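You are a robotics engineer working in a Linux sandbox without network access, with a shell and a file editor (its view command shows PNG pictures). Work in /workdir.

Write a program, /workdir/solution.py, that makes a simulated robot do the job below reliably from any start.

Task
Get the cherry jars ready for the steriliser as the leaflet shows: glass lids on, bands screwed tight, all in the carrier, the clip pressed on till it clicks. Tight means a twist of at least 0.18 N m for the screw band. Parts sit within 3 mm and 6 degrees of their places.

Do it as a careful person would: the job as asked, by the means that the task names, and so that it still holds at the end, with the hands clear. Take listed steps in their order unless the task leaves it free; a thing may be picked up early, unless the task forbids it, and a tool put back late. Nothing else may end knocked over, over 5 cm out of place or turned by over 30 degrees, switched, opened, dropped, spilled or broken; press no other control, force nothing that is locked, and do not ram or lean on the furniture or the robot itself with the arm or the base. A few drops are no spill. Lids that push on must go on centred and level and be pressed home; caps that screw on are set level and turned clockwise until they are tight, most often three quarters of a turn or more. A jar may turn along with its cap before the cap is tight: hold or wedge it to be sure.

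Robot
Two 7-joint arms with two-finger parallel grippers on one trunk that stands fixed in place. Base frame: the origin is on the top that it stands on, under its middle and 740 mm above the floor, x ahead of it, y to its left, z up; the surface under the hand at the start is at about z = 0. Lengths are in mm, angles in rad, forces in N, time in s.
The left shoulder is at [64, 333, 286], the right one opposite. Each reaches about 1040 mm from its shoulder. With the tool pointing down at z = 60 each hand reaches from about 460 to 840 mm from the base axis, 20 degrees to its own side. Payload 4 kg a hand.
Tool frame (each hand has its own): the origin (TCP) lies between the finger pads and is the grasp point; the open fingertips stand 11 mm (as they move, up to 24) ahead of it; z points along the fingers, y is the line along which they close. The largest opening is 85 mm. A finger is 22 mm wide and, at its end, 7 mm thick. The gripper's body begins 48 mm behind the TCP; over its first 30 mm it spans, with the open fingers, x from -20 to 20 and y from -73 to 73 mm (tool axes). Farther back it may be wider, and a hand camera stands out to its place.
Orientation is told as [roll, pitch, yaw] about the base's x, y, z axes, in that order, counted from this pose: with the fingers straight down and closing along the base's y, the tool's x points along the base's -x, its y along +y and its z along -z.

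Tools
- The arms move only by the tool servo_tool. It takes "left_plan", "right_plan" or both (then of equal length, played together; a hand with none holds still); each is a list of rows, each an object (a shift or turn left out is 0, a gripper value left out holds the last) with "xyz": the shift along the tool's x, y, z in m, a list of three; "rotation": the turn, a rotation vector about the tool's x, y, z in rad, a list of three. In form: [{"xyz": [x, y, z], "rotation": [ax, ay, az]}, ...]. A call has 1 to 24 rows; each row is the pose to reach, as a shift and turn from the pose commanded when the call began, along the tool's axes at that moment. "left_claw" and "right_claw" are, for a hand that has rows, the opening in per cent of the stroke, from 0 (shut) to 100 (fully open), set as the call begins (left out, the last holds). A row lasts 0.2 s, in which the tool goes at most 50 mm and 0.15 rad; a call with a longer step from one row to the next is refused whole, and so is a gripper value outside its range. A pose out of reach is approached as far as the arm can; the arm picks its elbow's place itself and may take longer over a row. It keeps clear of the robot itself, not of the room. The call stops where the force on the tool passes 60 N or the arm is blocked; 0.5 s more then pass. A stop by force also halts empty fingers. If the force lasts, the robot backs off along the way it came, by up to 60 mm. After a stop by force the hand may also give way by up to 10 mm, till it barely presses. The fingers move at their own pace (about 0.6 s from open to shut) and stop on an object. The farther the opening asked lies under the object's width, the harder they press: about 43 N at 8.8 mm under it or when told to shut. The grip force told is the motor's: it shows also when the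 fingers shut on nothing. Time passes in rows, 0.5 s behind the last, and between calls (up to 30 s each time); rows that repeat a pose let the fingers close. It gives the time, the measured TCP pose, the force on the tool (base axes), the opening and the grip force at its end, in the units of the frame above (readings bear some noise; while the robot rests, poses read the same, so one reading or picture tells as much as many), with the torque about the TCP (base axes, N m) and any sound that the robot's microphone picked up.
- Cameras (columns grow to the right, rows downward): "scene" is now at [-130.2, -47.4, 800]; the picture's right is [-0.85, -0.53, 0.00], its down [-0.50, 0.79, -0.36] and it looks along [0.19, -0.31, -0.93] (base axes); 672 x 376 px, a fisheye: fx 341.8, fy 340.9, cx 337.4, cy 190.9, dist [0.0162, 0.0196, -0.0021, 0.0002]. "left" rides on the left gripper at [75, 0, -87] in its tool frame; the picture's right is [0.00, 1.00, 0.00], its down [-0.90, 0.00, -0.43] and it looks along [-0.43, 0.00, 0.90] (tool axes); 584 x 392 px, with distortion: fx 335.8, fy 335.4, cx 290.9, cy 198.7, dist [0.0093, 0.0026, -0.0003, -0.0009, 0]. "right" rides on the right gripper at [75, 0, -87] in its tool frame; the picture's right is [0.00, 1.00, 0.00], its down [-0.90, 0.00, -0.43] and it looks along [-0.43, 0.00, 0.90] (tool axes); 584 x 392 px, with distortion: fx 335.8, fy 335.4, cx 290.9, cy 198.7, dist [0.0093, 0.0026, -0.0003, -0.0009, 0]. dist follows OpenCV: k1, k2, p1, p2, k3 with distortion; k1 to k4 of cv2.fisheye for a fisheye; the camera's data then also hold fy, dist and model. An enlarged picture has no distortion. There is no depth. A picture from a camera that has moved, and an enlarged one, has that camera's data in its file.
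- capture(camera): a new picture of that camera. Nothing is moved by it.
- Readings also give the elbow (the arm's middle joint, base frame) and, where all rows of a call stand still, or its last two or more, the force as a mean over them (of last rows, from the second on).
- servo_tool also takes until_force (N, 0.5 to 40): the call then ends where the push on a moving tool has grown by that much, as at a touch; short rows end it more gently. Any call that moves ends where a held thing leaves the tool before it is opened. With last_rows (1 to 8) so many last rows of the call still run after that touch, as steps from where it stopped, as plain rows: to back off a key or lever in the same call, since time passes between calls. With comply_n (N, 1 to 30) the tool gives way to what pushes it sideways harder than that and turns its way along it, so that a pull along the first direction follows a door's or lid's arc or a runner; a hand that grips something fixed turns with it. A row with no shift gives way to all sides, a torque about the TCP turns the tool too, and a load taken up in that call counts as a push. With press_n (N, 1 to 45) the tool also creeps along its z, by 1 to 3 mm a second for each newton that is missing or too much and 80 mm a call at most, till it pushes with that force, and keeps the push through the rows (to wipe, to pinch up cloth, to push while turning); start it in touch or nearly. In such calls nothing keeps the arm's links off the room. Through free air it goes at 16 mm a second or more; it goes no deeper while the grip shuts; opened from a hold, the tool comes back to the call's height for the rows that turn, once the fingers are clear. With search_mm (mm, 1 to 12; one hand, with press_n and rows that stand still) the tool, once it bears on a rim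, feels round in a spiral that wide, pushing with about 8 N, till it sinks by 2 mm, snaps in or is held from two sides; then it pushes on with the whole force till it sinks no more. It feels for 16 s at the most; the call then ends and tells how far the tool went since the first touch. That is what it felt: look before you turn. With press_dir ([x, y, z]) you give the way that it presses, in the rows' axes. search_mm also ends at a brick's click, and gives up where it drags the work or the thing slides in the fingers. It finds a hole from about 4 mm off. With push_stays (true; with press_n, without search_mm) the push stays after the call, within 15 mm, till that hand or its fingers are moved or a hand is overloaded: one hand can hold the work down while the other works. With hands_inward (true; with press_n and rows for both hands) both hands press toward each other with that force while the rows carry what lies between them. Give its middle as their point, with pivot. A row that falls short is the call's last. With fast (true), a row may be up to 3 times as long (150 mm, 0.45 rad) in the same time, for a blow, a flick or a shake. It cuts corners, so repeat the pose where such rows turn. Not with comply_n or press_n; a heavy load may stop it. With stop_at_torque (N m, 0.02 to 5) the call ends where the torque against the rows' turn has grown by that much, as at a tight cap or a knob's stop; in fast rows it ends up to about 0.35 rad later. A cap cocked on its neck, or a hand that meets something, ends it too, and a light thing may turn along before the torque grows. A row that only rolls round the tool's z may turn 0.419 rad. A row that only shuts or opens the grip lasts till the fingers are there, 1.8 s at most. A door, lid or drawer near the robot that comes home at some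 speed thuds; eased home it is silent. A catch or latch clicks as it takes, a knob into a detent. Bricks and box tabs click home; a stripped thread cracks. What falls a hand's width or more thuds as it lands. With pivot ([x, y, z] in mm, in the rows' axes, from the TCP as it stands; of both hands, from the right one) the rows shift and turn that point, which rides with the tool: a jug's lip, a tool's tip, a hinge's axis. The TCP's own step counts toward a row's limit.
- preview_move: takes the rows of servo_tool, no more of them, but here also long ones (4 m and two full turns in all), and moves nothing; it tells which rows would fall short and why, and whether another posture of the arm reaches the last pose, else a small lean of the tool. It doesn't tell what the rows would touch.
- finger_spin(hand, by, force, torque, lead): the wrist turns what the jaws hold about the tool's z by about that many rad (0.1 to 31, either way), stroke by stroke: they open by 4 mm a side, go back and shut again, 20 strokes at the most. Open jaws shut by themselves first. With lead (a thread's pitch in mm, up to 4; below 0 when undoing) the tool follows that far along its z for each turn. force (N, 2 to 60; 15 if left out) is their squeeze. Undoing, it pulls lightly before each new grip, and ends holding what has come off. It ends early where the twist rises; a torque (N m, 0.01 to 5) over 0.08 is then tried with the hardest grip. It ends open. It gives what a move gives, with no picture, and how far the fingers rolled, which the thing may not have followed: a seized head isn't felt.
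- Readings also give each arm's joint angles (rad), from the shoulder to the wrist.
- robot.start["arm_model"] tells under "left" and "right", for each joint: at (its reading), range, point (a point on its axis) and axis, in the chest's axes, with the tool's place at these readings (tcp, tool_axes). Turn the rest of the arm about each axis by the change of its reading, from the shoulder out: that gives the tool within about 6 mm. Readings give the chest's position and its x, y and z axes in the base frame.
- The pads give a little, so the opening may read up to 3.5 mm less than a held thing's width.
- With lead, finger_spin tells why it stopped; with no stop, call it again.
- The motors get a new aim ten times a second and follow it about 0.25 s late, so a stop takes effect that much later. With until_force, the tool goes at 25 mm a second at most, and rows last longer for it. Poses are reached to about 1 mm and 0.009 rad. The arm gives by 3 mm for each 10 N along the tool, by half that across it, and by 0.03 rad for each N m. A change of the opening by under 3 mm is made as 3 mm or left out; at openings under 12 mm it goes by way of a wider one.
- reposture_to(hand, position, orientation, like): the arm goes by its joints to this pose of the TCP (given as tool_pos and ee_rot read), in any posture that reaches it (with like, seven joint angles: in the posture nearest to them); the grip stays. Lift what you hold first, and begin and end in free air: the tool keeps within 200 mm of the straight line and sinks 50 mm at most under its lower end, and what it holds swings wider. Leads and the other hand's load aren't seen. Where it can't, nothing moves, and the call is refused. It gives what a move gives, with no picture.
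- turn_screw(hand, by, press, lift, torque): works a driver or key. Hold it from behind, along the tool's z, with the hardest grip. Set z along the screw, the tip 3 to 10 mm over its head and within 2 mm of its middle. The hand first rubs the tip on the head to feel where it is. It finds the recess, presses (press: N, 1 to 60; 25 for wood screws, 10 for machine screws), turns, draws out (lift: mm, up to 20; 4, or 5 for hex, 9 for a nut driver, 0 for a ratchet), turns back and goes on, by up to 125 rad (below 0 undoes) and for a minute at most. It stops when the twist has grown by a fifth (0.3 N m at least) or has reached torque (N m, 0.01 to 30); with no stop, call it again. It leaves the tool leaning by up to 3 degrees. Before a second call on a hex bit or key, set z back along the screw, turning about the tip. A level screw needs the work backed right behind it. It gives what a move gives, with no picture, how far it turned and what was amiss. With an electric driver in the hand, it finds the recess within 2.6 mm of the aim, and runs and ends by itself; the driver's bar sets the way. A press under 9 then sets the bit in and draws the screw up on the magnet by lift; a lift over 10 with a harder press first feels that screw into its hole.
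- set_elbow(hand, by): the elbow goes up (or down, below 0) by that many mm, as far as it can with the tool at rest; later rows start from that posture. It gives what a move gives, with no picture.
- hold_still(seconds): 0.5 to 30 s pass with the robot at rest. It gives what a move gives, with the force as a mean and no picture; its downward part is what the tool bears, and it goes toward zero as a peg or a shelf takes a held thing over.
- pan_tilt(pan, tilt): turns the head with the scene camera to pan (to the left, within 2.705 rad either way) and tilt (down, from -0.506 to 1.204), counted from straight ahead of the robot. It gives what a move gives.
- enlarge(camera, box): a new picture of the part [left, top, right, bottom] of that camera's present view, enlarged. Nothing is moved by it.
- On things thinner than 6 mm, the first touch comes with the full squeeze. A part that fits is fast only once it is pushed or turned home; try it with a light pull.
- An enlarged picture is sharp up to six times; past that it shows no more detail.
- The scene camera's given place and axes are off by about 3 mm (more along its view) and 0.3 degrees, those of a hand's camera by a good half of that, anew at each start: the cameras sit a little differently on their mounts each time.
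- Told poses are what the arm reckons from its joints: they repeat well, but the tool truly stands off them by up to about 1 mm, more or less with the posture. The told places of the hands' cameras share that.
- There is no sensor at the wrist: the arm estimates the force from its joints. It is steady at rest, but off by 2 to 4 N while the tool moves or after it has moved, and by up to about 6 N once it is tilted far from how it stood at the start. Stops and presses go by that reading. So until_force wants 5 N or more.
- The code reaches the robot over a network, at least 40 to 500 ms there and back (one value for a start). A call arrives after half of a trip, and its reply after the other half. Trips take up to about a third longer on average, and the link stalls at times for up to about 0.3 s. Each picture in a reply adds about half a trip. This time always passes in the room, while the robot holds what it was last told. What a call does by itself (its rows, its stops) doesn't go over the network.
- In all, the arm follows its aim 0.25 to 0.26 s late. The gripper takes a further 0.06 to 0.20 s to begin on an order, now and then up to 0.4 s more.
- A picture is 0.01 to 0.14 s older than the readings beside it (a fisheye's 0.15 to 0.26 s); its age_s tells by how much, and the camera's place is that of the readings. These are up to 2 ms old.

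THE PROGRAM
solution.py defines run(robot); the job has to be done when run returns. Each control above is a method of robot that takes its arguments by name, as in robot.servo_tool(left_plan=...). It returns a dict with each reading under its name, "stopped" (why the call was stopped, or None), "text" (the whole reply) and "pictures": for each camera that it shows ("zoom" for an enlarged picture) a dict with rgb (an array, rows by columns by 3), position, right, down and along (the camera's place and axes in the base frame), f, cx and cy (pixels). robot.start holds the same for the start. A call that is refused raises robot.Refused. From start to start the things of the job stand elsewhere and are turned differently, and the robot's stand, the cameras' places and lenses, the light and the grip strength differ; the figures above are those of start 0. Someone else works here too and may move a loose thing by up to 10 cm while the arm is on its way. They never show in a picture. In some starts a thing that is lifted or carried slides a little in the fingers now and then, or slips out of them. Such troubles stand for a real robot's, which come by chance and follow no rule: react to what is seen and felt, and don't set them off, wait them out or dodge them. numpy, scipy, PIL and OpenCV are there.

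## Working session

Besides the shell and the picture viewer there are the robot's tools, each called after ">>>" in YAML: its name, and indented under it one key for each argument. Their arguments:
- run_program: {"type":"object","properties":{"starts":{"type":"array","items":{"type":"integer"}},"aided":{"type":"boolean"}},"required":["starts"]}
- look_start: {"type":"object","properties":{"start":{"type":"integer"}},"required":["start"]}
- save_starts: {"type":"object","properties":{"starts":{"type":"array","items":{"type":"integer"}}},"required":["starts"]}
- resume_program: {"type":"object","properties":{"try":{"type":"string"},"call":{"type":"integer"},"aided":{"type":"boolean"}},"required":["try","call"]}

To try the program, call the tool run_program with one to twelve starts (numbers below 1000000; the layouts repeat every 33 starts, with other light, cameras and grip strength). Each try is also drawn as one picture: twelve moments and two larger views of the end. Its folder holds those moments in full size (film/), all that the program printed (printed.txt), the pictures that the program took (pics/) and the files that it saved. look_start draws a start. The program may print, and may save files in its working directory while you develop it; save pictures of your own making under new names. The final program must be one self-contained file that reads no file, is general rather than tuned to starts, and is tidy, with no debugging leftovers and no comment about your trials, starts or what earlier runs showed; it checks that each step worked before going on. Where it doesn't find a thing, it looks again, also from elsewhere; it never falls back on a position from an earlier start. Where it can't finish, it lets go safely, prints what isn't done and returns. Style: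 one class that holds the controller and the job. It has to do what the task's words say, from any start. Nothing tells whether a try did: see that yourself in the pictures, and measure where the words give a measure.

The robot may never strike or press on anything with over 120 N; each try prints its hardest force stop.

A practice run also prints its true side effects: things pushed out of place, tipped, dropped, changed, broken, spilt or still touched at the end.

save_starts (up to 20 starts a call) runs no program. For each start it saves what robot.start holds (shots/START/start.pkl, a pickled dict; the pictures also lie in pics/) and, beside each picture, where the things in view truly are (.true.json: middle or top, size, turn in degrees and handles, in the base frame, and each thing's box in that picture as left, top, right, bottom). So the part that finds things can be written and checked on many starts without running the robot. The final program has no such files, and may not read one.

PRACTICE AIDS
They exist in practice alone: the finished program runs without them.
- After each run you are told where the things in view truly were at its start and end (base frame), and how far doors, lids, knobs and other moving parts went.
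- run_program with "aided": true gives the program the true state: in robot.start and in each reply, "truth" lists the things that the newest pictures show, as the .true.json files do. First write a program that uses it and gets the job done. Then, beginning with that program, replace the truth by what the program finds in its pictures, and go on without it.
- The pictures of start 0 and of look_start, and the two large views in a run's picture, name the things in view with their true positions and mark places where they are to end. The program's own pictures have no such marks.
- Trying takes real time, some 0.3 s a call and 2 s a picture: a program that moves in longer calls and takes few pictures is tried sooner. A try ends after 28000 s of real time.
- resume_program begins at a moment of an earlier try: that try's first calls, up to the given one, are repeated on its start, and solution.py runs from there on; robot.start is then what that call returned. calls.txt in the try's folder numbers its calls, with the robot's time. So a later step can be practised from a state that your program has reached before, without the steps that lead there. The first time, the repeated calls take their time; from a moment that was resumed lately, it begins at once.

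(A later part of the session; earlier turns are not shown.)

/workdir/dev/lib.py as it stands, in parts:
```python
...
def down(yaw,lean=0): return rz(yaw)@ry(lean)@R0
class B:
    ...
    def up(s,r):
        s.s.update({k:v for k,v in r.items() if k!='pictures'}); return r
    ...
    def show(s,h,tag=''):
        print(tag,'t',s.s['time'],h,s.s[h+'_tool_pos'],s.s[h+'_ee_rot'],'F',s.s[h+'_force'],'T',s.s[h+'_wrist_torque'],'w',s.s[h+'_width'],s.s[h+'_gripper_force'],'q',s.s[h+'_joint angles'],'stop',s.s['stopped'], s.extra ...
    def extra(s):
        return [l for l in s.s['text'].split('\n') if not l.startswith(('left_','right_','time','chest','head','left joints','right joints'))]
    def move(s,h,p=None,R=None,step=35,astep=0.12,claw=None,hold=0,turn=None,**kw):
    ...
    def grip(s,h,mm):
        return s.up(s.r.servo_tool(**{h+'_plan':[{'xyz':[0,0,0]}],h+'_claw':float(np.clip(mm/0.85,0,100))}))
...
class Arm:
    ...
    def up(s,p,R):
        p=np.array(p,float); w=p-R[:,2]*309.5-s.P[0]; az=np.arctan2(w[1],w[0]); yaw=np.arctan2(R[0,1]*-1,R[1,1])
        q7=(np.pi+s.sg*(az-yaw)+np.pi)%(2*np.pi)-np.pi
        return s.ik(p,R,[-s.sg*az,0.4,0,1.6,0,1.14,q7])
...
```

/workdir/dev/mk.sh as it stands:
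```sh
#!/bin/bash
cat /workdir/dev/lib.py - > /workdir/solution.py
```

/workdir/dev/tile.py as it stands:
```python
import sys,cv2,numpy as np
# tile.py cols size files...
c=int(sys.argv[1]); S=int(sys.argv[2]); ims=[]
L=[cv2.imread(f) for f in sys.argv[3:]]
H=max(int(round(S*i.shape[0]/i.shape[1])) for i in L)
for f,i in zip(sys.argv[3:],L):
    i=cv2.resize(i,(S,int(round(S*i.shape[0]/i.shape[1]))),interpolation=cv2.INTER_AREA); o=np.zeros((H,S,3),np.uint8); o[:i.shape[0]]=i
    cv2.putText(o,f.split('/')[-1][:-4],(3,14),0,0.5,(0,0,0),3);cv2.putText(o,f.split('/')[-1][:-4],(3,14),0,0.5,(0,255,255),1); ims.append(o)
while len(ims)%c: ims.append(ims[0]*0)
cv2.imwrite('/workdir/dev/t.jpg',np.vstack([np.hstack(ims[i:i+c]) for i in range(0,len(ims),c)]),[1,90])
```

```bash
cd /workdir/runs/009_start16; head -16 printed.txt | cut -c1-170; python3 ../../dev/tile.py 4 480 jar_pre0.png jar_held0.png jar_heldz0.png jar_over1.png jar_in1.png lid_held.png lid_over.png lid_on.png band_held.png band_over.png; sed -i "s/'stop',s.s\['stopped'\], s.extra())/s.extra())/; s/return \[l for l in s.s\['text'\]/return [l[:230] for l in s.s['text']/" ../../dev/lib.py
```

```text
  want [-0.207  0.086  0.     1.631  0.     1.425  0.207]
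  want [ 0.375  0.366  0.     1.595 -0.     1.181 -1.746]
at t 29.8 left [469.9, 167.2, 50.2] [-0.002, 0.002, -1.766] F [-0.2, 1.0, 1.3] T [-0.11, -0.09, 0.09] w 85.1 0.2 q [0.391, 0.667, 0.023, 1.861, -0.023, 0.618, -1.73] stop
grip t 31.7 left [469.6, 167.0, 50.1] [0.005, -0.006, -1.768] F [-0.2, 0.6, 1.1] T [0.0, 0.03, 0.06] w 51.2 42.8 q [0.386, 0.663, 0.017, 1.869, -0.026, 0.606, -1.723] sto
lift t 33.4 left [469.6, 166.7, 179.8] [0.003, -0.004, -1.768] F [-0.3, 0.3, -1.0] T [0.03, -0.03, 0.0] w 51.2 43.1 q [0.38, 0.442, 0.01, 1.726, -0.009, 0.969, -1.74] sto
over t 39.2 left [294.1, 104.5, 85.8] [0.004, 0.004, -1.953] F [-0.3, -1.6, -0.6] T [0.22, 0.08, 0.13] w 51.2 43.0 q [0.712, 0.424, -0.07, 2.211, 0.068, 0.506, -2.025] st
down t 42.5 left [293.8, 104.3, 54.2] [-0.003, -0.008, -1.955] F [-1.9, -0.8, -1.4] T [0.09, -0.18, 0.02] w 51.2 42.8 q [0.705, 0.508, -0.066, 2.239, 0.063, 0.394, -2.007
open t 43.8 left [293.8, 104.4, 54.4] [-0.002, -0.008, -1.953] F [-2.3, -0.7, 0.2] T [0.05, -0.19, 0.02] w 70.4 0.2 q [0.705, 0.508, -0.066, 2.239, 0.061, 0.394, -2.007] 
  want [-0.006  0.238  0.     1.777 -0.     1.126 -1.364]
at t 55.3 left [443.1, 330.7, 50.5] [0.002, -0.002, -1.772] F [-1.7, -1.2, -0.8] T [0.14, -0.12, 0.03] w 85.1 0.2 q [0.014, 0.585, 0.03, 2.058, -0.038, 0.497, -1.328] sto
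grip t 57.2 left [443.1, 331.9, 50.7] [0.002, -0.002, -1.77] F [-2.6, -1.7, 0.0] T [0.31, -0.16, 0.08] w 51.5 43.1 q [0.012, 0.585, 0.03, 2.059, -0.038, 0.497, -1.325] st
lift t 58.9 left [442.7, 329.8, 180.1] [0.002, 0.0, -1.771] F [-0.6, 1.4, -2.4] T [-0.19, 0.0, -0.12] w 51.2 43.0 q [0.014, 0.326, 0.023, 1.911, -0.01, 0.902, -1.356] sto
over t 66.0 left [305.2, 22.5, 84.6] [-0.002, -0.002, -0.9] F [0.1, 0.1, -0.8] T [0.12, 0.05, 0.0] w 51.2 42.9 q [1.173, 0.541, 0.389, 2.009, -0.332, 0.651, -2.808] stop 
down t 68.8 left [305.1, 23.6, 61.0] [0.002, 0.0, -0.909] F [-0.8, 0.3, -0.5] T [-0.05, 0.01, 0.04] w 51.2 43.2 q [1.154, 0.59, 0.363, 2.03, -0.365, 0.581, -2.772] stop s
open t 70.1 left [305.2, 23.7, 61.1] [0.002, 0.0, -0.909] F [-0.8, 0.6, 1.5] T [-0.05, -0.03, 0.05] w 70.4 0.0 q [1.154, 0.59, 0.363, 2.03, -0.365, 0.583, -2.772] stop No
    T {'name': 'jar carrier', 'centre': [276.0, 61.0, 57.0], 'yaw': 98.0, 'tilt': 0, 'foot_top_z': [0.0, 113.0]}
```

View /workdir/dev/t.jpg

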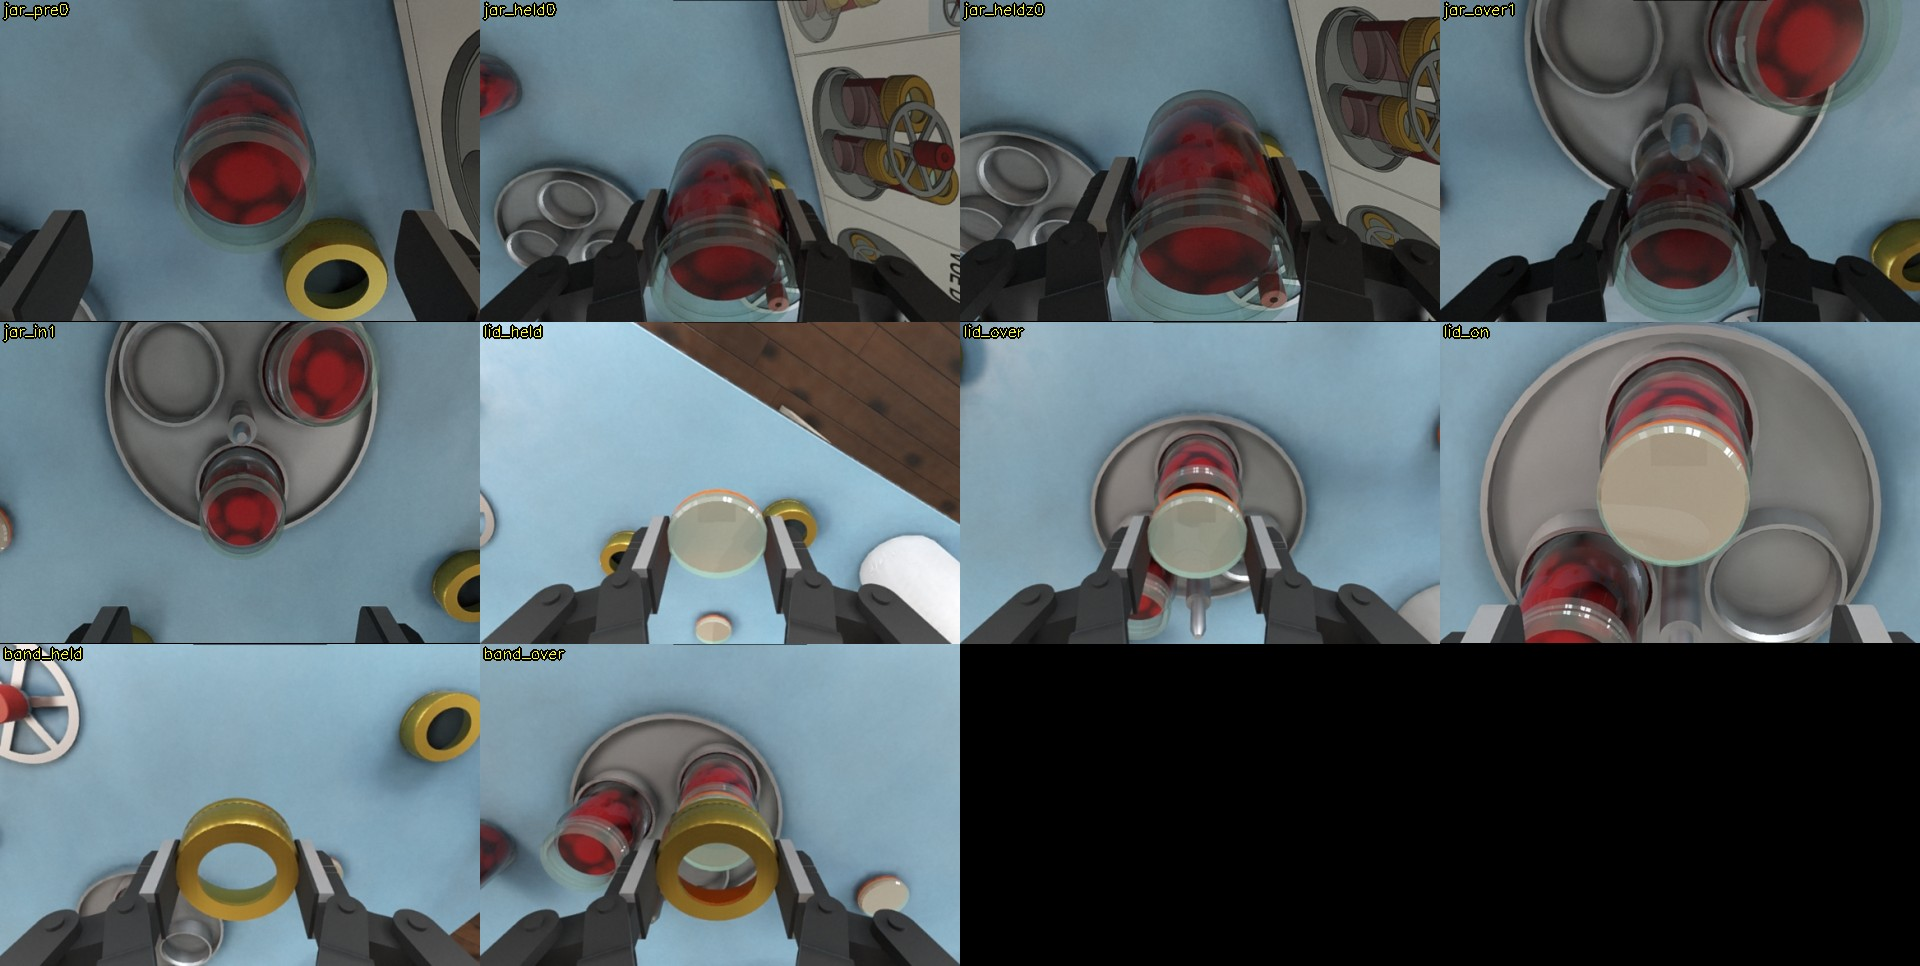

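```bash
cd /workdir; tail -3 runs/009_start16/calls.txt; dev/mk.sh <<'E'
def tr(b,*names):
    T=b.r.capture(camera='scene')['truth']
    print('    T',[(t['name'][-4:],t['centre'],t['yaw'],t['tilt'],{k:v for k,v in t.items() if k not in('box','size','name','centre','yaw','tilt','foot_top_z')}) for t in T if np.hypot(t['centre'][0]-296,t['centre'][1]-31)<45])
def run(robot):
    b=B(robot); b.up(robot.hold_still(seconds=0.5))
    h='right'; b.show(h); tr(b)
    for s in range(6):
        for i in range(2):
            rows=[{'rotation':[0,0,0.1*(j+1)]} for j in range(8)]
            b.up(robot.servo_tool(right_plan=rows,press_n=10,stop_at_torque=0.4)); b.show(h,'turn'); tr(b)
        b.grip(h,63); b.move(h,None,down(3.03)); b.grip(h,0); b.show(h,'regrip')
E
```

```text
66 117.6 s capture
67 120.2 s servo_tool
68 120.6 s capture
```

>>> resume_program:
  try: "runs/009_start16"
  call: 67
  aided: true

```text
start 16: the program ran to its end; ended at 203 s after 44 calls; force stops 0; side effects: cherry band is still touched; picture: runs/010_start16/film.png
truly, at the start (base frame, mm): jar carrier middle [276.0, 61.0, 57.0], turned 98.0 degrees; cherry jar middle [443.0, 331.0, 39.0], turned -89.0 degrees; glass lid middle [172.0, -122.0, 7.0], turned 107.0 degrees; cherry jar middle [470.0, 167.0, 39.0], turned -63.0 degrees; glass lid middle [315.0, -317.0, 7.0], turned 79.0 degrees; cherry jar middle [270.0, 236.0, 39.0], turned -13.0 degrees; glass lid middle [529.0, -206.0, 7.0], turned 113.0 degrees; screw band middle [500.0, 70.0, 11.0], turned 111.0 degrees; screw band middle [316.0, -160.0, 11.0], turned 83.0 degrees; screw band middle [207.0, -294.0, 11.0], turned -73.0 degrees; spring clip middle [497.0, -89.0, 14.0], turned -80.0 degrees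; jar leaflet middle [650.0, 119.0, 133.0], turned -82.0 degrees
truly, at the end (base frame, mm): jar carrier middle [276.0, 61.0, 57.0], turned 98.0 degrees; cherry jar middle [306.0, 24.0, 43.0], turned -54.0 degrees; glass lid middle [172.0, -122.0, 7.0], turned 107.0 degrees; cherry jar middle [294.0, 104.0, 43.0], turned -74.0 degrees; glass lid middle [305.0, 24.0, 83.0], turned 68.0 degrees; cherry jar middle [270.0, 236.0, 39.0], turned -13.0 degrees; glass lid middle [529.0, -206.0, 7.0], turned 113.0 degrees; screw band middle [500.0, 70.0, 11.0], turned 111.0 degrees; screw band middle [306.0, 24.0, 82.0], turned -59.0 degrees; screw band middle [207.0, -294.0, 11.0], turned -73.0 degrees; spring clip middle [497.0, -89.0, 14.0], turned -80.0 degrees; jar leaflet middle [650.0, 119.0, 133.0], turned -82.0 degrees; scrap dish middle [241.0, 579.0, 11.0], turned -82.0 degrees
66, -0.045, 0.702, -1.827] []
    T [('rier', [276.0, 61.0, 57.0], 98.0, 0, {}), (' jar', [307.0, 24.0, 43.0], -48.0, 0, {}), (' lid', [306.0, 24.0, 83.0], 73.0, 0, {}), ('band', [307.0, 24.0, 84.0], 169.0, 0, {})]
turn t 168.5 right [306.6, 24.5, 88.0] [0.0, -0.004, 1.433] F [-0.4, -1.8, 9.6] T [0.19, 0.02, -0.03] w 53.6 43.1 q [1.155, 0.583, 0.284, 1.876, -0.243, 0.712, -2.44] []
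    T [('rier', [276.0, 61.0, 57.0], 98.0, 0, {}), (' jar', [307.0, 23.0, 43.0], -49.0, 0, {}), (' lid', [306.0, 24.0, 83.0], 72.0, 0, {}), ('band', [307.0, 23.0, 84.0], 123.0, 0, {})]
regrip t 176.5 right [305.3, 23.4, 83.5] [0.009, 0.0, 3.03] F [0.3, -1.0, 1.6] T [0.22, 0.04, -0.03] w 54.1 43.5 q [0.866, 0.595, -0.141, 1.864, 0.129, 0.698, -1.196] []
turn t 179.0 right [306.1, 24.2, 83.1] [0.005, 0.0, 2.23] F [-1.1, -0.8, 7.5] T [0.21, 0.09, 0.04] w 54.1 44.1 q [1.019, 0.588, 0.086, 1.869, -0.077, 0.695, -1.799] []
    T [('rier', [276.0, 61.0, 57.0], 98.0, 0, {}), (' jar', [307.0, 23.0, 43.0], -50.0, 0, {}), (' lid', [306.0, 23.0, 83.0], 71.0, 0, {}), ('band', [307.0, 23.0, 83.0], 78.0, 0, {})]
turn t 182.1 right [306.4, 24.4, 82.6] [0.004, 0.002, 1.428] F [-0.1, -2.0, 8.9] T [0.42, 0.16, 0.03] w 54.1 43.5 q [1.18, 0.599, 0.321, 1.878, -0.279, 0.71, -2.412] []
    T [('rier', [276.0, 61.0, 57.0], 98.0, 0, {}), (' jar', [307.0, 23.0, 43.0], -51.0, 0, {}), (' lid', [306.0, 23.0, 83.0], 70.0, 0, {}), ('band', [306.0, 23.0, 83.0], 32.0, 0, {})]
regrip t 189.8 right [305.4, 23.5, 78.4] [0.009, 0.003, 3.026] F [0.2, -1.3, 1.7] T [0.25, 0.02, -0.05] w 54.1 43.8 q [0.892, 0.602, -0.106, 1.871, 0.108, 0.681, -1.18] []
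turn t 192.2 right [305.9, 24.2, 77.9] [0.003, 0.005, 2.229] F [-1.7, -0.8, 10.3] T [0.15, 0.21, 0.0] w 54.1 43.6 q [1.049, 0.599, 0.122, 1.874, -0.103, 0.679, -1.78] []
    T [('rier', [276.0, 61.0, 57.0], 98.0, 0, {}), (' jar', [307.0, 24.0, 43.0], -52.0, 0, {}), (' lid', [306.0, 24.0, 83.0], 69.0, 0, {}), ('band', [307.0, 24.0, 82.0], -14.0, 0, {})]
turn t 195.3 right [306.3, 23.9, 77.5] [-0.002, 0.002, 1.433] F [0.7, -2.0, 8.2] T [0.26, 0.21, 0.1] w 54.1 43.6 q [1.206, 0.613, 0.353, 1.885, -0.309, 0.7, -2.382] []
    T [('rier', [276.0, 61.0, 57.0], 98.0, 0, {}), (' jar', [307.0, 23.0, 43.0], -54.0, 0, {}), (' lid', [306.0, 23.0, 83.0], 67.0, 0, {}), ('band', [306.0, 23.0, 82.0], -59.0, 0, {})]
regrip t 203.2 right [305.4, 24.0, 74.0] [-0.002, 0.005, 3.026] F [-0.1, -2.4, 2.4] T [0.48, -0.01, -0.1] w 54.1 43.1 q [0.906, 0.606, -0.082, 1.883, 0.082, 0.653, -1.154] []
```

```bash
cd /workdir; head -14 runs/010_start16/printed.txt | cut -c1-200; grep -n "capture" runs/010_start16/calls.txt | tail -2; tail -5 runs/010_start16/calls.txt;  dev/mk.sh <<'E'
def tr(b,*names):
    T=b.r.capture(camera='scene')['truth']
    print('    T',[(t['name'][-4:],t['centre'],t['yaw'],t['tilt']) for t in T if np.hypot(t['centre'][0]-296,t['centre'][1]-31)<45])
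def run(robot):
    b=B(robot); b.up(robot.hold_still(seconds=0.5))
    h='right'; b.show(h); tr(b)
    b.grip(h,63); b.move(h,[306,23.5,96],down(3.03)); b.grip(h,0); b.show(h,'regrip')
    for s in range(2):
        for i in range(7):
            rows=[{'rotation':[0,0,0.05*(j+1)]} for j in range(4)]
            b.up(robot.servo_tool(right_plan=rows,press_n=10)); b.show(h,'turn'); tr(b)
        b.grip(h,63); b.move(h,[306,23.5,96],down(3.03)); b.grip(h,0); b.show(h,'regrip')
E
```

```text
 t 121.6 right [305.4, 23.1, 104.2] [0.002, -0.005, 3.032] F [-0.6, -1.3, 3.1] T [0.16, 0.09, -0.12] w 53.1 43.7 q [0.737, 0.576, -0.321, 1.843, 0.246, 0.766, -1.299] []
    T [('rier', [276.0, 61.0, 57.0], 98.0, 0, {}), (' jar', [305.0, 23.0, 43.0], -43.0, 0, {}), (' lid', [304.0, 24.0, 83.0], 78.0, 0, {}), ('band', [305.0, 23.0, 88.0], 129.0, 0, {})]
turn t 124.7 right [306.1, 23.9, 103.6] [0.0, -0.005, 2.234] F [-0.2, -5.2, 8.0] T [0.49, 0.0, 0.07] w 53.1 43.2 q [0.895, 0.552, -0.089, 1.852, 0.061, 0.74, -1.922] []
    T [('rier', [276.0, 61.0, 57.0], 98.0, 0, {}), (' jar', [306.0, 25.0, 43.0], -45.0, 0, {}), (' lid', [305.0, 25.0, 83.0], 76.0, 0, {}), ('band', [306.0, 25.0, 87.0], 83.0, 0, {})]
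turn t 127.7 right [305.8, 24.3, 103.2] [0.002, 0.0, 1.438] F [-0.9, -3.6, 11.2] T [0.24, 0.32, -0.14] w 53.1 42.9 q [1.066, 0.548, 0.15, 1.857, -0.117, 0.745, -2.553] []
    T [('rier', [276.0, 61.0, 57.0], 98.0, 0, {}), (' jar', [306.0, 25.0, 43.0], -45.0, 0, {}), (' lid', [305.0, 25.0, 83.0], 76.0, 0, {}), ('band', [306.0, 25.0, 87.0], 38.0, 0, {})]
regrip t 135.7 right [305.4, 23.5, 98.7] [-0.005, -0.004, 3.028] F [-0.2, 0.2, 2.3] T [0.13, 0.0, -0.1] w 53.1 43.5 q [0.768, 0.576, -0.271, 1.857, 0.211, 0.735, -1.267] []
turn t 138.2 right [306.1, 24.2, 98.4] [-0.007, -0.003, 2.229] F [0.0, 0.1, 8.9] T [-0.06, -0.09, -0.06] w 53.1 43.7 q [0.935, 0.555, -0.033, 1.866, 0.023, 0.714, -1.895] []
    T [('rier', [276.0, 61.0, 57.0], 98.0, 0, {}), (' jar', [307.0, 24.0, 43.0], -46.0, 0, {}), (' lid', [306.0, 24.0, 83.0], 75.0, 0, {}), ('band', [307.0, 24.0, 86.0], -8.0, 0, {})]
turn t 141.3 right [306.6, 24.3, 98.0] [-0.003, -0.005, 1.428] F [0.0, -0.7, 9.2] T [-0.08, -0.12, 0.02] w 53.1 43.9 q [1.103, 0.557, 0.206, 1.871, -0.164, 0.724, -2.52] []
    T [('rier', [276.0, 61.0, 57.0], 98.0, 0, {}), (' jar', [307.0, 24.0, 43.0], -47.0, 0, {}), (' lid', [306.0, 24.0, 83.0], 75.0, 0, {}), ('band', [307.0, 24.0, 86.0], -54.0, 0, {})]
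regrip t 149.2 right [305.6, 24.1, 93.8] [0.003, -0.002, 3.032] F [0.4, 0.1, 1.6] T [0.07, 0.09, -0.04] w 53.6 43.7 q [0.808, 0.583, -0.222, 1.854, 0.183, 0.73, -1.241] []
turn t 151.7 right [305.9, 24.7, 93.6] [0.002, -0.001, 2.236] F [-0.9, -2.4, 9.5] T [0.28, 0.26, 0.04] w 53.6 43.7 q [0.967, 0.567, 0.01, 1.861, -0.012, 0.716, -1.855] []
    T [('rier', [276.0, 61.0, 57.0], 98.0, 0, {}), (' jar', [307.0, 24.0, 43.0], -47.0, 0, {}), (' lid', [306.0, 24.0, 83.0], 74.0, 0, {}), ('band', [307.0, 24.0, 85.0], -99.0, 0, {})]
106:106 192.6 s capture
108:108 195.7 s capture
107 195.3 s servo_tool
108 195.7 s capture
109 197.6 s servo_tool
110 201.3 s servo_tool
111 203.2 s servo_tool
```

>>> resume_program:
  try: "runs/010_start16"
  call: 111
  aided: true

```text
start 16: the program ran to its end; ended at 256 s after 39 calls; force stops 0; side effects: cherry band is still touched; picture: runs/011_start16/film.png
truly, at the start (base frame, mm): jar carrier middle [276.0, 61.0, 57.0], turned 98.0 degrees; cherry jar middle [443.0, 331.0, 39.0], turned -89.0 degrees; glass lid middle [172.0, -122.0, 7.0], turned 107.0 degrees; cherry jar middle [470.0, 167.0, 39.0], turned -63.0 degrees; glass lid middle [315.0, -317.0, 7.0], turned 79.0 degrees; cherry jar middle [270.0, 236.0, 39.0], turned -13.0 degrees; glass lid middle [529.0, -206.0, 7.0], turned 113.0 degrees; screw band middle [500.0, 70.0, 11.0], turned 111.0 degrees; screw band middle [316.0, -160.0, 11.0], turned 83.0 degrees; screw band middle [207.0, -294.0, 11.0], turned -73.0 degrees; spring clip middle [497.0, -89.0, 14.0], turned -80.0 degrees; jar leaflet middle [650.0, 119.0, 133.0], turned -82.0 degrees
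truly, at the end (base frame, mm): jar carrier middle [276.0, 61.0, 57.0], turned 98.0 degrees; cherry jar middle [306.0, 23.0, 43.0], turned 152.0 degrees; glass lid middle [172.0, -122.0, 7.0], turned 107.0 degrees; cherry jar middle [294.0, 104.0, 43.0], turned -74.0 degrees; glass lid middle [307.0, 23.0, 83.0], turned -87.0 degrees; cherry jar middle [270.0, 236.0, 39.0], turned -13.0 degrees; glass lid middle [529.0, -206.0, 7.0], turned 113.0 degrees; screw band middle [500.0, 70.0, 11.0], turned 111.0 degrees; screw band middle [306.0, 23.0, 82.0], turned 141.0 degrees; screw band middle [207.0, -294.0, 11.0], turned -73.0 degrees; spring clip middle [497.0, -89.0, 14.0], turned -80.0 degrees; jar leaflet middle [650.0, 119.0, 133.0], turned -82.0 degrees; scrap dish middle [241.0, 579.0, 11.0], turned -82.0 degrees
, -2.5, 9.4] T [0.26, -0.02, -0.04] w 53.6 43.4 q [0.951, 0.572, -0.014, 1.859, 0.014, 0.716, -1.281] []
    T [('rier', [276.0, 61.0, 57.0], 98.0, 0), (' jar', [307.0, 24.0, 43.0], -139.0, 0), (' lid', [307.0, 24.0, 83.0], -18.0, 0), ('band', [307.0, 24.0, 81.0], -151.0, 0)]
turn t 236.6 right [306.6, 23.9, 91.8] [0.005, -0.002, 2.635] F [0.4, -3.4, 10.7] T [0.3, 0.1, -0.06] w 53.6 43.8 q [0.988, 0.571, 0.042, 1.861, -0.037, 0.716, -1.433] []
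    T [('rier', [276.0, 61.0, 57.0], 98.0, 0), (' jar', [307.0, 24.0, 43.0], -151.0, 0), (' lid', [307.0, 25.0, 83.0], -30.0, 0), ('band', [307.0, 24.0, 81.0], -162.0, 0)]
turn t 238.8 right [306.6, 24.0, 91.8] [0.003, -0.002, 2.435] F [-0.3, -1.7, 9.1] T [0.15, 0.0, 0.03] w 53.6 44.1 q [1.026, 0.571, 0.098, 1.862, -0.084, 0.716, -1.587] []
    T [('rier', [276.0, 61.0, 57.0], 98.0, 0), (' jar', [307.0, 24.0, 43.0], -162.0, 0), (' lid', [307.0, 25.0, 83.0], -41.0, 0), ('band', [307.0, 24.0, 81.0], -174.0, 0)]
turn t 241.1 right [306.5, 23.8, 91.8] [0.003, -0.002, 2.236] F [0.2, -1.3, 10.8] T [0.11, 0.09, 0.12] w 53.6 43.4 q [1.065, 0.571, 0.155, 1.866, -0.131, 0.719, -1.74] []
    T [('rier', [276.0, 61.0, 57.0], 98.0, 0), (' jar', [307.0, 24.0, 43.0], -174.0, 0), (' lid', [307.0, 24.0, 83.0], -53.0, 0), ('band', [307.0, 24.0, 81.0], 175.0, 0)]
turn t 243.3 right [306.7, 23.1, 91.8] [0.004, -0.002, 2.037] F [0.5, 0.0, 10.3] T [-0.06, 0.28, 0.07] w 53.6 44.0 q [1.103, 0.572, 0.211, 1.869, -0.178, 0.721, -1.894] []
    T [('rier', [276.0, 61.0, 57.0], 98.0, 0), (' jar', [307.0, 23.0, 43.0], 175.0, 0), (' lid', [307.0, 24.0, 83.0], -64.0, 0), ('band', [307.0, 23.0, 81.0], 164.0, 0)]
turn t 245.6 right [306.3, 23.3, 91.8] [0.005, 0.0, 1.833] F [0.1, 0.5, 9.1] T [-0.06, 0.29, -0.02] w 53.6 43.3 q [1.145, 0.576, 0.271, 1.871, -0.227, 0.728, -2.054] []
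    T [('rier', [276.0, 61.0, 57.0], 98.0, 0), (' jar', [306.0, 23.0, 43.0], 163.0, 0), (' lid', [307.0, 24.0, 83.0], -76.0, 0), ('band', [306.0, 23.0, 81.0], 152.0, 0)]
turn t 247.8 right [306.5, 23.8, 91.6] [0.005, 0.0, 1.639] F [0.6, -0.1, 10.7] T [0.18, 0.41, 0.02] w 53.6 43.4 q [1.183, 0.581, 0.326, 1.869, -0.271, 0.737, -2.208] []
    T [('rier', [276.0, 61.0, 57.0], 98.0, 0), (' jar', [307.0, 23.0, 43.0], 152.0, 0), (' lid', [307.0, 24.0, 83.0], -87.0, 0), ('band', [307.0, 23.0, 81.0], 141.0, 0)]
regrip t 255.2 right [305.9, 22.7, 92.0] [0.007, 0.002, 3.023] F [-1.0, -0.8, 0.7] T [0.18, -0.14, -0.01] w 54.7 43.4 q [0.929, 0.571, -0.047, 1.862, 0.045, 0.716, -1.121] []
```

```bash
cd /workdir; head -19 runs/011_start16/printed.txt | sed -E "s/q \[.*//; s/\('rier', [^)]*\), //" | cut -c1-200
```

```text
 t 204.6 right [305.5, 24.0, 73.9] [-0.002, 0.005, 3.026] F [-0.1, -2.3, 2.4] T [0.46, -0.01, -0.07] w 54.1 43.9 
    T [(' jar', [306.0, 24.0, 43.0], -54.0, 0), (' lid', [305.0, 24.0, 83.0], 68.0, 0), ('band', [306.0, 24.0, 82.0], -59.0, 0)]
regrip t 209.6 right [305.9, 23.1, 95.5] [0.0, -0.005, 3.026] F [-0.1, -1.2, 1.8] T [0.08, 0.02, -0.07] w 54.4 44.2 
turn t 211.3 right [306.1, 24.3, 95.5] [0.0, -0.005, 2.831] F [-0.6, -1.8, 9.2] T [0.18, 0.24, 0.08] w 54.4 43.4 
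    T [(' jar', [306.0, 24.0, 43.0], -59.0, 0), (' lid', [306.0, 24.0, 83.0], 62.0, 0), ('band', [307.0, 24.0, 81.0], -70.0, 0)]
turn t 213.7 right [306.1, 24.7, 95.5] [0.0, -0.003, 2.634] F [-1.3, -1.9, 12.1] T [0.46, 0.33, 0.09] w 54.4 43.2 
    T [(' jar', [307.0, 25.0, 43.0], -70.0, 0), (' lid', [306.0, 25.0, 83.0], 51.0, 0), ('band', [307.0, 25.0, 81.0], -81.0, 0)]
turn t 216.0 right [306.0, 24.5, 95.5] [0.0, 0.0, 2.435] F [-2.9, -2.3, 12.2] T [0.1, 0.09, 0.03] w 54.4 43.8 
    T [(' jar', [306.0, 24.0, 43.0], -82.0, 0), (' lid', [306.0, 25.0, 83.0], 40.0, 0), ('band', [306.0, 24.0, 81.0], -93.0, 0)]
turn t 218.2 right [306.3, 24.2, 95.5] [0.0, 0.0, 2.234] F [-1.9, -3.3, 12.4] T [0.25, 0.11, 0.12] w 54.4 43.9 
    T [(' jar', [307.0, 24.0, 43.0], -93.0, 0), (' lid', [306.0, 25.0, 83.0], 28.0, 0), ('band', [307.0, 24.0, 81.0], -104.0, 0)]
turn t 220.4 right [306.2, 24.3, 95.5] [-0.002, 0.0, 2.03] F [1.3, -3.1, 10.9] T [0.24, 0.33, 0.09] w 54.4 44.0 
    T [(' jar', [307.0, 24.0, 43.0], -105.0, 0), (' lid', [306.0, 25.0, 83.0], 17.0, 0), ('band', [307.0, 24.0, 81.0], -116.0, 0)]
turn t 222.7 right [306.3, 24.4, 95.5] [-0.001, 0.0, 1.834] F [-0.7, -0.9, 10.5] T [0.07, 0.2, 0.05] w 54.4 43.8 
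    T [(' jar', [307.0, 24.0, 43.0], -116.0, 0), (' lid', [306.0, 25.0, 83.0], 5.0, 0), ('band', [307.0, 24.0, 81.0], -127.0, 0)]
turn t 224.8 right [306.2, 24.3, 95.4] [-0.002, 0.0, 1.63] F [-0.7, -0.2, 10.7] T [-0.06, 0.23, 0.06] w 54.4 43.4 
    T [(' jar', [307.0, 24.0, 43.0], -127.0, 0), (' lid', [306.0, 25.0, 83.0], -6.0, 0), ('band', [307.0, 24.0, 81.0], -139.0, 0)]
regrip t 232.7 right [305.9, 22.9, 91.8] [0.005, -0.002, 3.037] F [-0.6, -2.9, 1.3] T [0.34, -0.12, -0.08] w 53.6 43.3 
turn t 234.4 right [306.4, 23.8, 91.8] [0.005, 0.0, 2.834] F [0.0, -2.5, 9.4] T [0.26, -0.02, -0.04] w 53.6 43.4 
```

```bash
cd /workdir
tail -2 runs/011_start16/calls.txt;  dev/mk.sh <<'E'
def tr(b,*names):
    T=b.r.capture(camera='scene')['truth']
    T=[t for t in T if np.hypot(t['centre'][0]-296,t['centre'][1]-31)<45]
    return [(t['name'][-4:],t['centre'],t['yaw'],t['tilt']) for t in T if 'lid' not in t['name']], (T[3]['yaw']-T[1]['yaw']+180)%360-180
def run(robot):
    b=B(robot); b.up(robot.hold_still(seconds=0.5))
    h='right'
    def sh(tag): print(tag,b.s[h+'_tool_pos'],b.s[h+'_ee_rot'][2],b.s[h+'_force'],b.s[h+'_wrist_torque'][2],b.extra(),tr(b))
    for F in [20,32,45]:
        b.grip(h,63); b.move(h,[306,23.5,94],down(3.03)); b.grip(h,0); sh('regrip')
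        b.up(robot.servo_tool(right_plan=[{}]*5,press_n=F)); sh('press')
        for i in range(7):
            rows=[{'rotation':[0,0,0.05*(j+1)]} for j in range(4)]
            b.up(robot.servo_tool(right_plan=rows,press_n=F)); sh(F)
        b.move(h,[306,23.5,94])
E
```

```text
149 253.4 s servo_tool
150 255.2 s servo_tool
```

>>> resume_program:
  try: "runs/011_start16"
  call: 150
  aided: true

```text
start 16: the program ran to its end; ended at 334 s after 64 calls; force stops 0; side effects: cherry jar is still touched; cherry band is still touched; picture: runs/012_start16/film.png
truly, at the start (base frame, mm): jar carrier middle [276.0, 61.0, 57.0], turned 98.0 degrees; cherry jar middle [443.0, 331.0, 39.0], turned -89.0 degrees; glass lid middle [172.0, -122.0, 7.0], turned 107.0 degrees; cherry jar middle [470.0, 167.0, 39.0], turned -63.0 degrees; glass lid middle [315.0, -317.0, 7.0], turned 79.0 degrees; cherry jar middle [270.0, 236.0, 39.0], turned -13.0 degrees; glass lid middle [529.0, -206.0, 7.0], turned 113.0 degrees; screw band middle [500.0, 70.0, 11.0], turned 111.0 degrees; screw band middle [316.0, -160.0, 11.0], turned 83.0 degrees; screw band middle [207.0, -294.0, 11.0], turned -73.0 degrees; spring clip middle [497.0, -89.0, 14.0], turned -80.0 degrees; jar leaflet middle [650.0, 119.0, 133.0], turned -82.0 degrees
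truly, at the end (base frame, mm): jar carrier middle [276.0, 60.0, 57.0], turned 98.0 degrees; cherry jar middle [306.0, 25.0, 55.0], turned -76.0 degrees; glass lid middle [172.0, -122.0, 7.0], turned 107.0 degrees; cherry jar middle [295.0, 104.0, 43.0], turned -75.0 degrees; glass lid middle [306.0, 26.0, 95.0], turned 44.0 degrees; cherry jar middle [270.0, 236.0, 39.0], turned -13.0 degrees; glass lid middle [529.0, -206.0, 7.0], turned 113.0 degrees; screw band middle [500.0, 70.0, 11.0], turned 111.0 degrees; screw band middle [307.0, 26.0, 93.0], turned -92.0 degrees; screw band middle [207.0, -294.0, 11.0], turned -73.0 degrees; spring clip middle [497.0, -89.0, 14.0], turned -80.0 degrees; jar leaflet middle [650.0, 119.0, 133.0], turned -82.0 degrees; scrap dish middle [241.0, 579.0, 11.0], turned -82.0 degrees
], 47.0, 0), ('band', [307.0, 24.0, 81.0], 34.0, 0)], -13.0)
32 [307.0, 23.8, 77.6] 2.234 [-2.1, -0.4, 32.3] 0.19 [] ([('rier', [276.0, 61.0, 57.0], 98.0, 0), (' jar', [307.0, 24.0, 43.0], 36.0, 0), ('band', [307.0, 24.0, 81.0], 22.0, 0)], -14.0)
32 [307.1, 23.5, 77.4] 2.035 [-2.7, -1.1, 31.5] 0.31 [] ([('rier', [276.0, 61.0, 57.0], 98.0, 0), (' jar', [307.0, 24.0, 43.0], 24.0, 0), ('band', [307.0, 24.0, 81.0], 11.0, 0)], -13.0)
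32 [307.3, 23.8, 77.1] 1.84 [-3.1, 0.5, 31.7] 0.24 [] ([('rier', [276.0, 61.0, 57.0], 98.0, 0), (' jar', [307.0, 24.0, 43.0], 14.0, 0), ('band', [307.0, 24.0, 81.0], 0.0, 0)], -14.0)
32 [307.4, 23.7, 76.9] 1.637 [-3.4, 0.2, 32.4] 0.24 [] ([('rier', [276.0, 61.0, 57.0], 98.0, 0), (' jar', [308.0, 24.0, 43.0], 2.0, 0), ('band', [308.0, 24.0, 81.0], -11.0, 0)], -13.0)
regrip [305.9, 23.5, 94.4] 3.028 [-0.4, -1.1, 0.5] 0.07 [] ([('rier', [276.0, 59.0, 57.0], 98.0, 0), (' jar', [306.0, 23.0, 43.0], 2.0, 1), ('band', [306.0, 24.0, 82.0], -11.0, 1)], -13.0)
press [306.6, 23.0, 81.5] 3.033 [-1.6, -8.3, 29.0] 0.23 [] ([('rier', [276.0, 59.0, 57.0], 98.0, 0), (' jar', [305.0, 23.0, 43.0], 1.0, 0), ('band', [305.0, 23.0, 81.0], -13.0, 0)], -14.0)
45 [306.4, 22.0, 62.7] 2.838 [-4.4, -10.0, 28.6] 0.34 [] ([('rier', [276.0, 59.0, 57.0], 98.0, 0), (' jar', [304.0, 23.0, 43.0], -8.0, 0), ('band', [304.0, 23.0, 81.0], -24.0, 0)], -16.0)
45 [306.4, 21.9, 60.3] 2.644 [-4.3, -14.3, 44.6] 0.45 [] ([('rier', [276.0, 60.0, 57.0], 98.0, 0), (' jar', [305.0, 23.0, 43.0], -19.0, 0), ('band', [305.0, 23.0, 81.0], -35.0, 0)], -16.0)
45 [306.5, 21.7, 60.3] 2.438 [-5.3, -15.1, 43.3] 0.32 [] ([('rier', [276.0, 60.0, 57.0], 98.0, 0), (' jar', [305.0, 23.0, 43.0], -31.0, 0), ('band', [305.0, 23.0, 81.0], -47.0, 0)], -16.0)
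45 [306.2, 21.8, 60.2] 2.246 [-5.0, -13.9, 46.0] 0.39 [] ([('rier', [276.0, 60.0, 57.0], 98.0, 0), (' jar', [305.0, 24.0, 43.0], -42.0, 0), ('band', [305.0, 24.0, 81.0], -58.0, 0)], -16.0)
45 [306.1, 21.7, 60.1] 2.04 [-7.0, -13.3, 44.9] 0.37 [] ([('rier', [276.0, 60.0, 57.0], 98.0, 0), (' jar', [306.0, 24.0, 43.0], -53.0, 0), ('band', [306.0, 24.0, 81.0], -69.0, 0)], -16.0)
45 [305.7, 21.9, 60.2] 1.843 [-6.6, -14.1, 43.6] 0.41 [] ([('rier', [276.0, 60.0, 57.0], 98.0, 0), (' jar', [305.0, 24.0, 43.0], -64.0, 0), ('band', [305.0, 24.0, 81.0], -81.0, 0)], -17.0)
45 [305.3, 22.4, 60.1] 1.644 [-7.7, -16.5, 45.4] 0.38 [] ([('rier', [276.0, 60.0, 57.0], 98.0, 0), (' jar', [305.0, 24.0, 43.0], -75.0, 1), ('band', [306.0, 24.0, 81.0], -92.0, 1)], -17.0)
```

```bash
cd /workdir; cat runs/012_start16/printed.txt | cut -c1-250
```

```text
regrip [305.9, 23.9, 94.1] 3.032 [-0.8, -0.3, -0.2] -0.03 [] ([('rier', [276.0, 61.0, 57.0], 98.0, 0), (' jar', [307.0, 24.0, 43.0], 152.0, 0), ('band', [307.0, 24.0, 82.0], 141.0, 0)], -11.0)
press [306.2, 24.2, 94.0] 3.033 [-3.8, -3.5, 20.3] -0.03 [] ([('rier', [276.0, 61.0, 57.0], 98.0, 0), (' jar', [307.0, 24.0, 43.0], 152.0, 0), ('band', [307.0, 24.0, 81.0], 141.0, 0)], -11.0)
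20 [305.8, 24.6, 94.2] 2.836 [-2.7, -4.4, 20.6] 0.17 [] ([('rier', [276.0, 61.0, 57.0], 98.0, 0), (' jar', [306.0, 25.0, 43.0], 142.0, 0), ('band', [306.0, 25.0, 81.0], 129.0, 0)], -13.0)
20 [306.0, 24.8, 94.1] 2.639 [-3.1, -3.8, 20.6] 0.11 [] ([('rier', [276.0, 61.0, 57.0], 98.0, 0), (' jar', [306.0, 25.0, 43.0], 131.0, 0), ('band', [306.0, 25.0, 81.0], 118.0, 0)], -13.0)
20 [306.3, 24.6, 94.1] 2.44 [-3.3, -3.8, 18.4] 0.08 [] ([('rier', [276.0, 61.0, 57.0], 98.0, 0), (' jar', [307.0, 25.0, 43.0], 119.0, 0), ('band', [307.0, 25.0, 81.0], 106.0, 0)], -13.0)
20 [306.1, 24.6, 94.1] 2.238 [-1.5, -3.0, 18.9] 0.13 [] ([('rier', [276.0, 61.0, 57.0], 98.0, 0), (' jar', [306.0, 25.0, 43.0], 108.0, 0), ('band', [306.0, 25.0, 81.0], 95.0, 0)], -13.0)
20 [306.4, 25.0, 93.8] 2.04 [-2.5, -5.3, 20.9] 0.22 [] ([('rier', [276.0, 61.0, 57.0], 98.0, 0), (' jar', [307.0, 25.0, 43.0], 97.0, 0), ('band', [307.0, 25.0, 81.0], 84.0, 0)], -13.0)
20 [306.5, 25.0, 93.7] 1.838 [-2.5, -3.5, 21.2] 0.04 [] ([('rier', [276.0, 61.0, 57.0], 98.0, 0), (' jar', [307.0, 25.0, 43.0], 85.0, 0), ('band', [307.0, 25.0, 81.0], 72.0, 0)], -13.0)
20 [306.2, 25.1, 93.6] 1.639 [-3.3, -2.5, 21.3] 0.05 [] ([('rier', [276.0, 61.0, 57.0], 98.0, 0), (' jar', [306.0, 25.0, 43.0], 74.0, 0), ('band', [306.0, 25.0, 81.0], 61.0, 0)], -13.0)
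regrip [305.1, 21.2, 85.3] 3.024 [-1.8, 1.9, 1.4] 0.0 [] ([('rier', [276.0, 61.0, 57.0], 98.0, 0), (' jar', [306.0, 22.0, 43.0], 75.0, 1), ('band', [306.0, 21.0, 82.0], 61.0, 1)], -14.0)
press [306.7, 22.6, 79.7] 3.023 [-3.5, -1.4, 26.7] -0.12 [] ([('rier', [276.0, 61.0, 57.0], 98.0, 0), (' jar', [307.0, 23.0, 43.0], 78.0, 0), ('band', [307.0, 23.0, 81.0], 65.0, 0)], -13.0)
32 [307.2, 23.9, 78.1] 2.836 [-3.5, -1.2, 32.8] 0.25 [] ([('rier', [276.0, 61.0, 57.0], 98.0, 0), (' jar', [307.0, 24.0, 43.0], 69.0, 0), ('band', [307.0, 24.0, 81.0], 56.0, 0)], -13.0)
32 [307.0, 23.8, 77.9] 2.637 [-1.7, -1.5, 32.3] 0.17 [] ([('rier', [276.0, 61.0, 57.0], 98.0, 0), (' jar', [307.0, 24.0, 43.0], 58.0, 0), ('band', [307.0, 24.0, 81.0], 45.0, 0)], -13.0)
32 [307.1, 23.9, 77.8] 2.437 [-1.4, -0.1, 32.7] 0.17 [] ([('rier', [276.0, 61.0, 57.0], 98.0, 0), (' jar', [307.0, 24.0, 43.0], 47.0, 0), ('band', [307.0, 24.0, 81.0], 34.0, 0)], -13.0)
32 [307.0, 23.8, 77.6] 2.234 [-2.1, -0.4, 32.3] 0.19 [] ([('rier', [276.0, 61.0, 57.0], 98.0, 0), (' jar', [307.0, 24.0, 43.0], 36.0, 0), ('band', [307.0, 24.0, 81.0], 22.0, 0)], -14.0)
32 [307.1, 23.5, 77.4] 2.035 [-2.7, -1.1, 31.5] 0.31 [] ([('rier', [276.0, 61.0, 57.0], 98.0, 0), (' jar', [307.0, 24.0, 43.0], 24.0, 0), ('band', [307.0, 24.0, 81.0], 11.0, 0)], -13.0)
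32 [307.3, 23.8, 77.1] 1.84 [-3.1, 0.5, 31.7] 0.24 [] ([('rier', [276.0, 61.0, 57.0], 98.0, 0), (' jar', [307.0, 24.0, 43.0], 14.0, 0), ('band', [307.0, 24.0, 81.0], 0.0, 0)], -14.0)
32 [307.4, 23.7, 76.9] 1.637 [-3.4, 0.2, 32.4] 0.24 [] ([('rier', [276.0, 61.0, 57.0], 98.0, 0), (' jar', [308.0, 24.0, 43.0], 2.0, 0), ('band', [308.0, 24.0, 81.0], -11.0, 0)], -13.0)
regrip [305.9, 23.5, 94.4] 3.028 [-0.4, -1.1, 0.5] 0.07 [] ([('rier', [276.0, 59.0, 57.0], 98.0, 0), (' jar', [306.0, 23.0, 43.0], 2.0, 1), ('band', [306.0, 24.0, 82.0], -11.0, 1)], -13.0)
press [306.6, 23.0, 81.5] 3.033 [-1.6, -8.3, 29.0] 0.23 [] ([('rier', [276.0, 59.0, 57.0], 98.0, 0), (' jar', [305.0, 23.0, 43.0], 1.0, 0), ('band', [305.0, 23.0, 81.0], -13.0, 0)], -14.0)
45 [306.4, 22.0, 62.7] 2.838 [-4.4, -10.0, 28.6] 0.34 [] ([('rier', [276.0, 59.0, 57.0], 98.0, 0), (' jar', [304.0, 23.0, 43.0], -8.0, 0), ('band', [304.0, 23.0, 81.0], -24.0, 0)], -16.0)
45 [306.4, 21.9, 60.3] 2.644 [-4.3, -14.3, 44.6] 0.45 [] ([('rier', [276.0, 60.0, 57.0], 98.0, 0), (' jar', [305.0, 23.0, 43.0], -19.0, 0), ('band', [305.0, 23.0, 81.0], -35.0, 0)], -16.0)
45 [306.5, 21.7, 60.3] 2.438 [-5.3, -15.1, 43.3] 0.32 [] ([('rier', [276.0, 60.0, 57.0], 98.0, 0), (' jar', [305.0, 23.0, 43.0], -31.0, 0), ('band', [305.0, 23.0, 81.0], -47.0, 0)], -16.0)
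45 [306.2, 21.8, 60.2] 2.246 [-5.0, -13.9, 46.0] 0.39 [] ([('rier', [276.0, 60.0, 57.0], 98.0, 0), (' jar', [305.0, 24.0, 43.0], -42.0, 0), ('band', [305.0, 24.0, 81.0], -58.0, 0)], -16.0)
45 [306.1, 21.7, 60.1] 2.04 [-7.0, -13.3, 44.9] 0.37 [] ([('rier', [276.0, 60.0, 57.0], 98.0, 0), (' jar', [306.0, 24.0, 43.0], -53.0, 0), ('band', [306.0, 24.0, 81.0], -69.0, 0)], -16.0)
45 [305.7, 21.9, 60.2] 1.843 [-6.6, -14.1, 43.6] 0.41 [] ([('rier', [276.0, 60.0, 57.0], 98.0, 0), (' jar', [305.0, 24.0, 43.0], -64.0, 0), ('band', [305.0, 24.0, 81.0], -81.0, 0)], -17.0)
45 [305.3, 22.4, 60.1] 1.644 [-7.7, -16.5, 45.4] 0.38 [] ([('rier', [276.0, 60.0, 57.0], 98.0, 0), (' jar', [305.0, 24.0, 43.0], -75.0, 1), ('band', [306.0, 24.0, 81.0], -92.0, 1)], -17.0)
```

```bash
cd /workdir
dev/mk.sh <<'E'
def tr(b,*names):
    T=b.r.capture(camera='scene')['truth']
    T=[t for t in T if np.hypot(t['centre'][0]-296,t['centre'][1]-31)<45]
    return T[0]['centre'][:2],T[0]['yaw'],T[0]['tilt'],T[1]['centre'],T[1]['yaw'],T[1]['tilt'],T[3]['tilt'],(T[3]['yaw']-T[1]['yaw']+180)%360-180
def run(robot):
    b=B(robot); b.up(robot.hold_still(seconds=0.5))
    h='right'
    def sh(tag): print(tag,b.s[h+'_tool_pos'],b.s[h+'_force'],b.s[h+'_wrist_torque'],b.s[h+'_width'],b.extra(),tr(b))
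    b.grip(h,63); b.move(h,[306.3,23.7,92],down(3.03)); b.grip(h,0); sh('regrip')
    P=np.array([306.3,23.7,14]); inw=np.array([-0.643,0.766,0]); ax=np.cross([0,0,1],inw); yaw=3.03
    for al in [0.02,0.04,0.06,0.08,0.10,0.12,0.14]:
        T=Rot.from_rotvec(ax*al).as_matrix()
        p=P+T@[0,0,78+24*al-1.5]
        b.move(h,p,T@down(yaw)); sh(f'lean {al}')
        for i in range(2):
            yaw-=0.1
            b.move(h,p,T@down(yaw),astep=0.04); sh('   tw')
    b.move(h,[306.3,23.7,92],down(yaw)); sh('back'); b.grip(h,63); b.move(h,[306.3,23.7,150]); sh('up')
E
```

```text
(no output)
```

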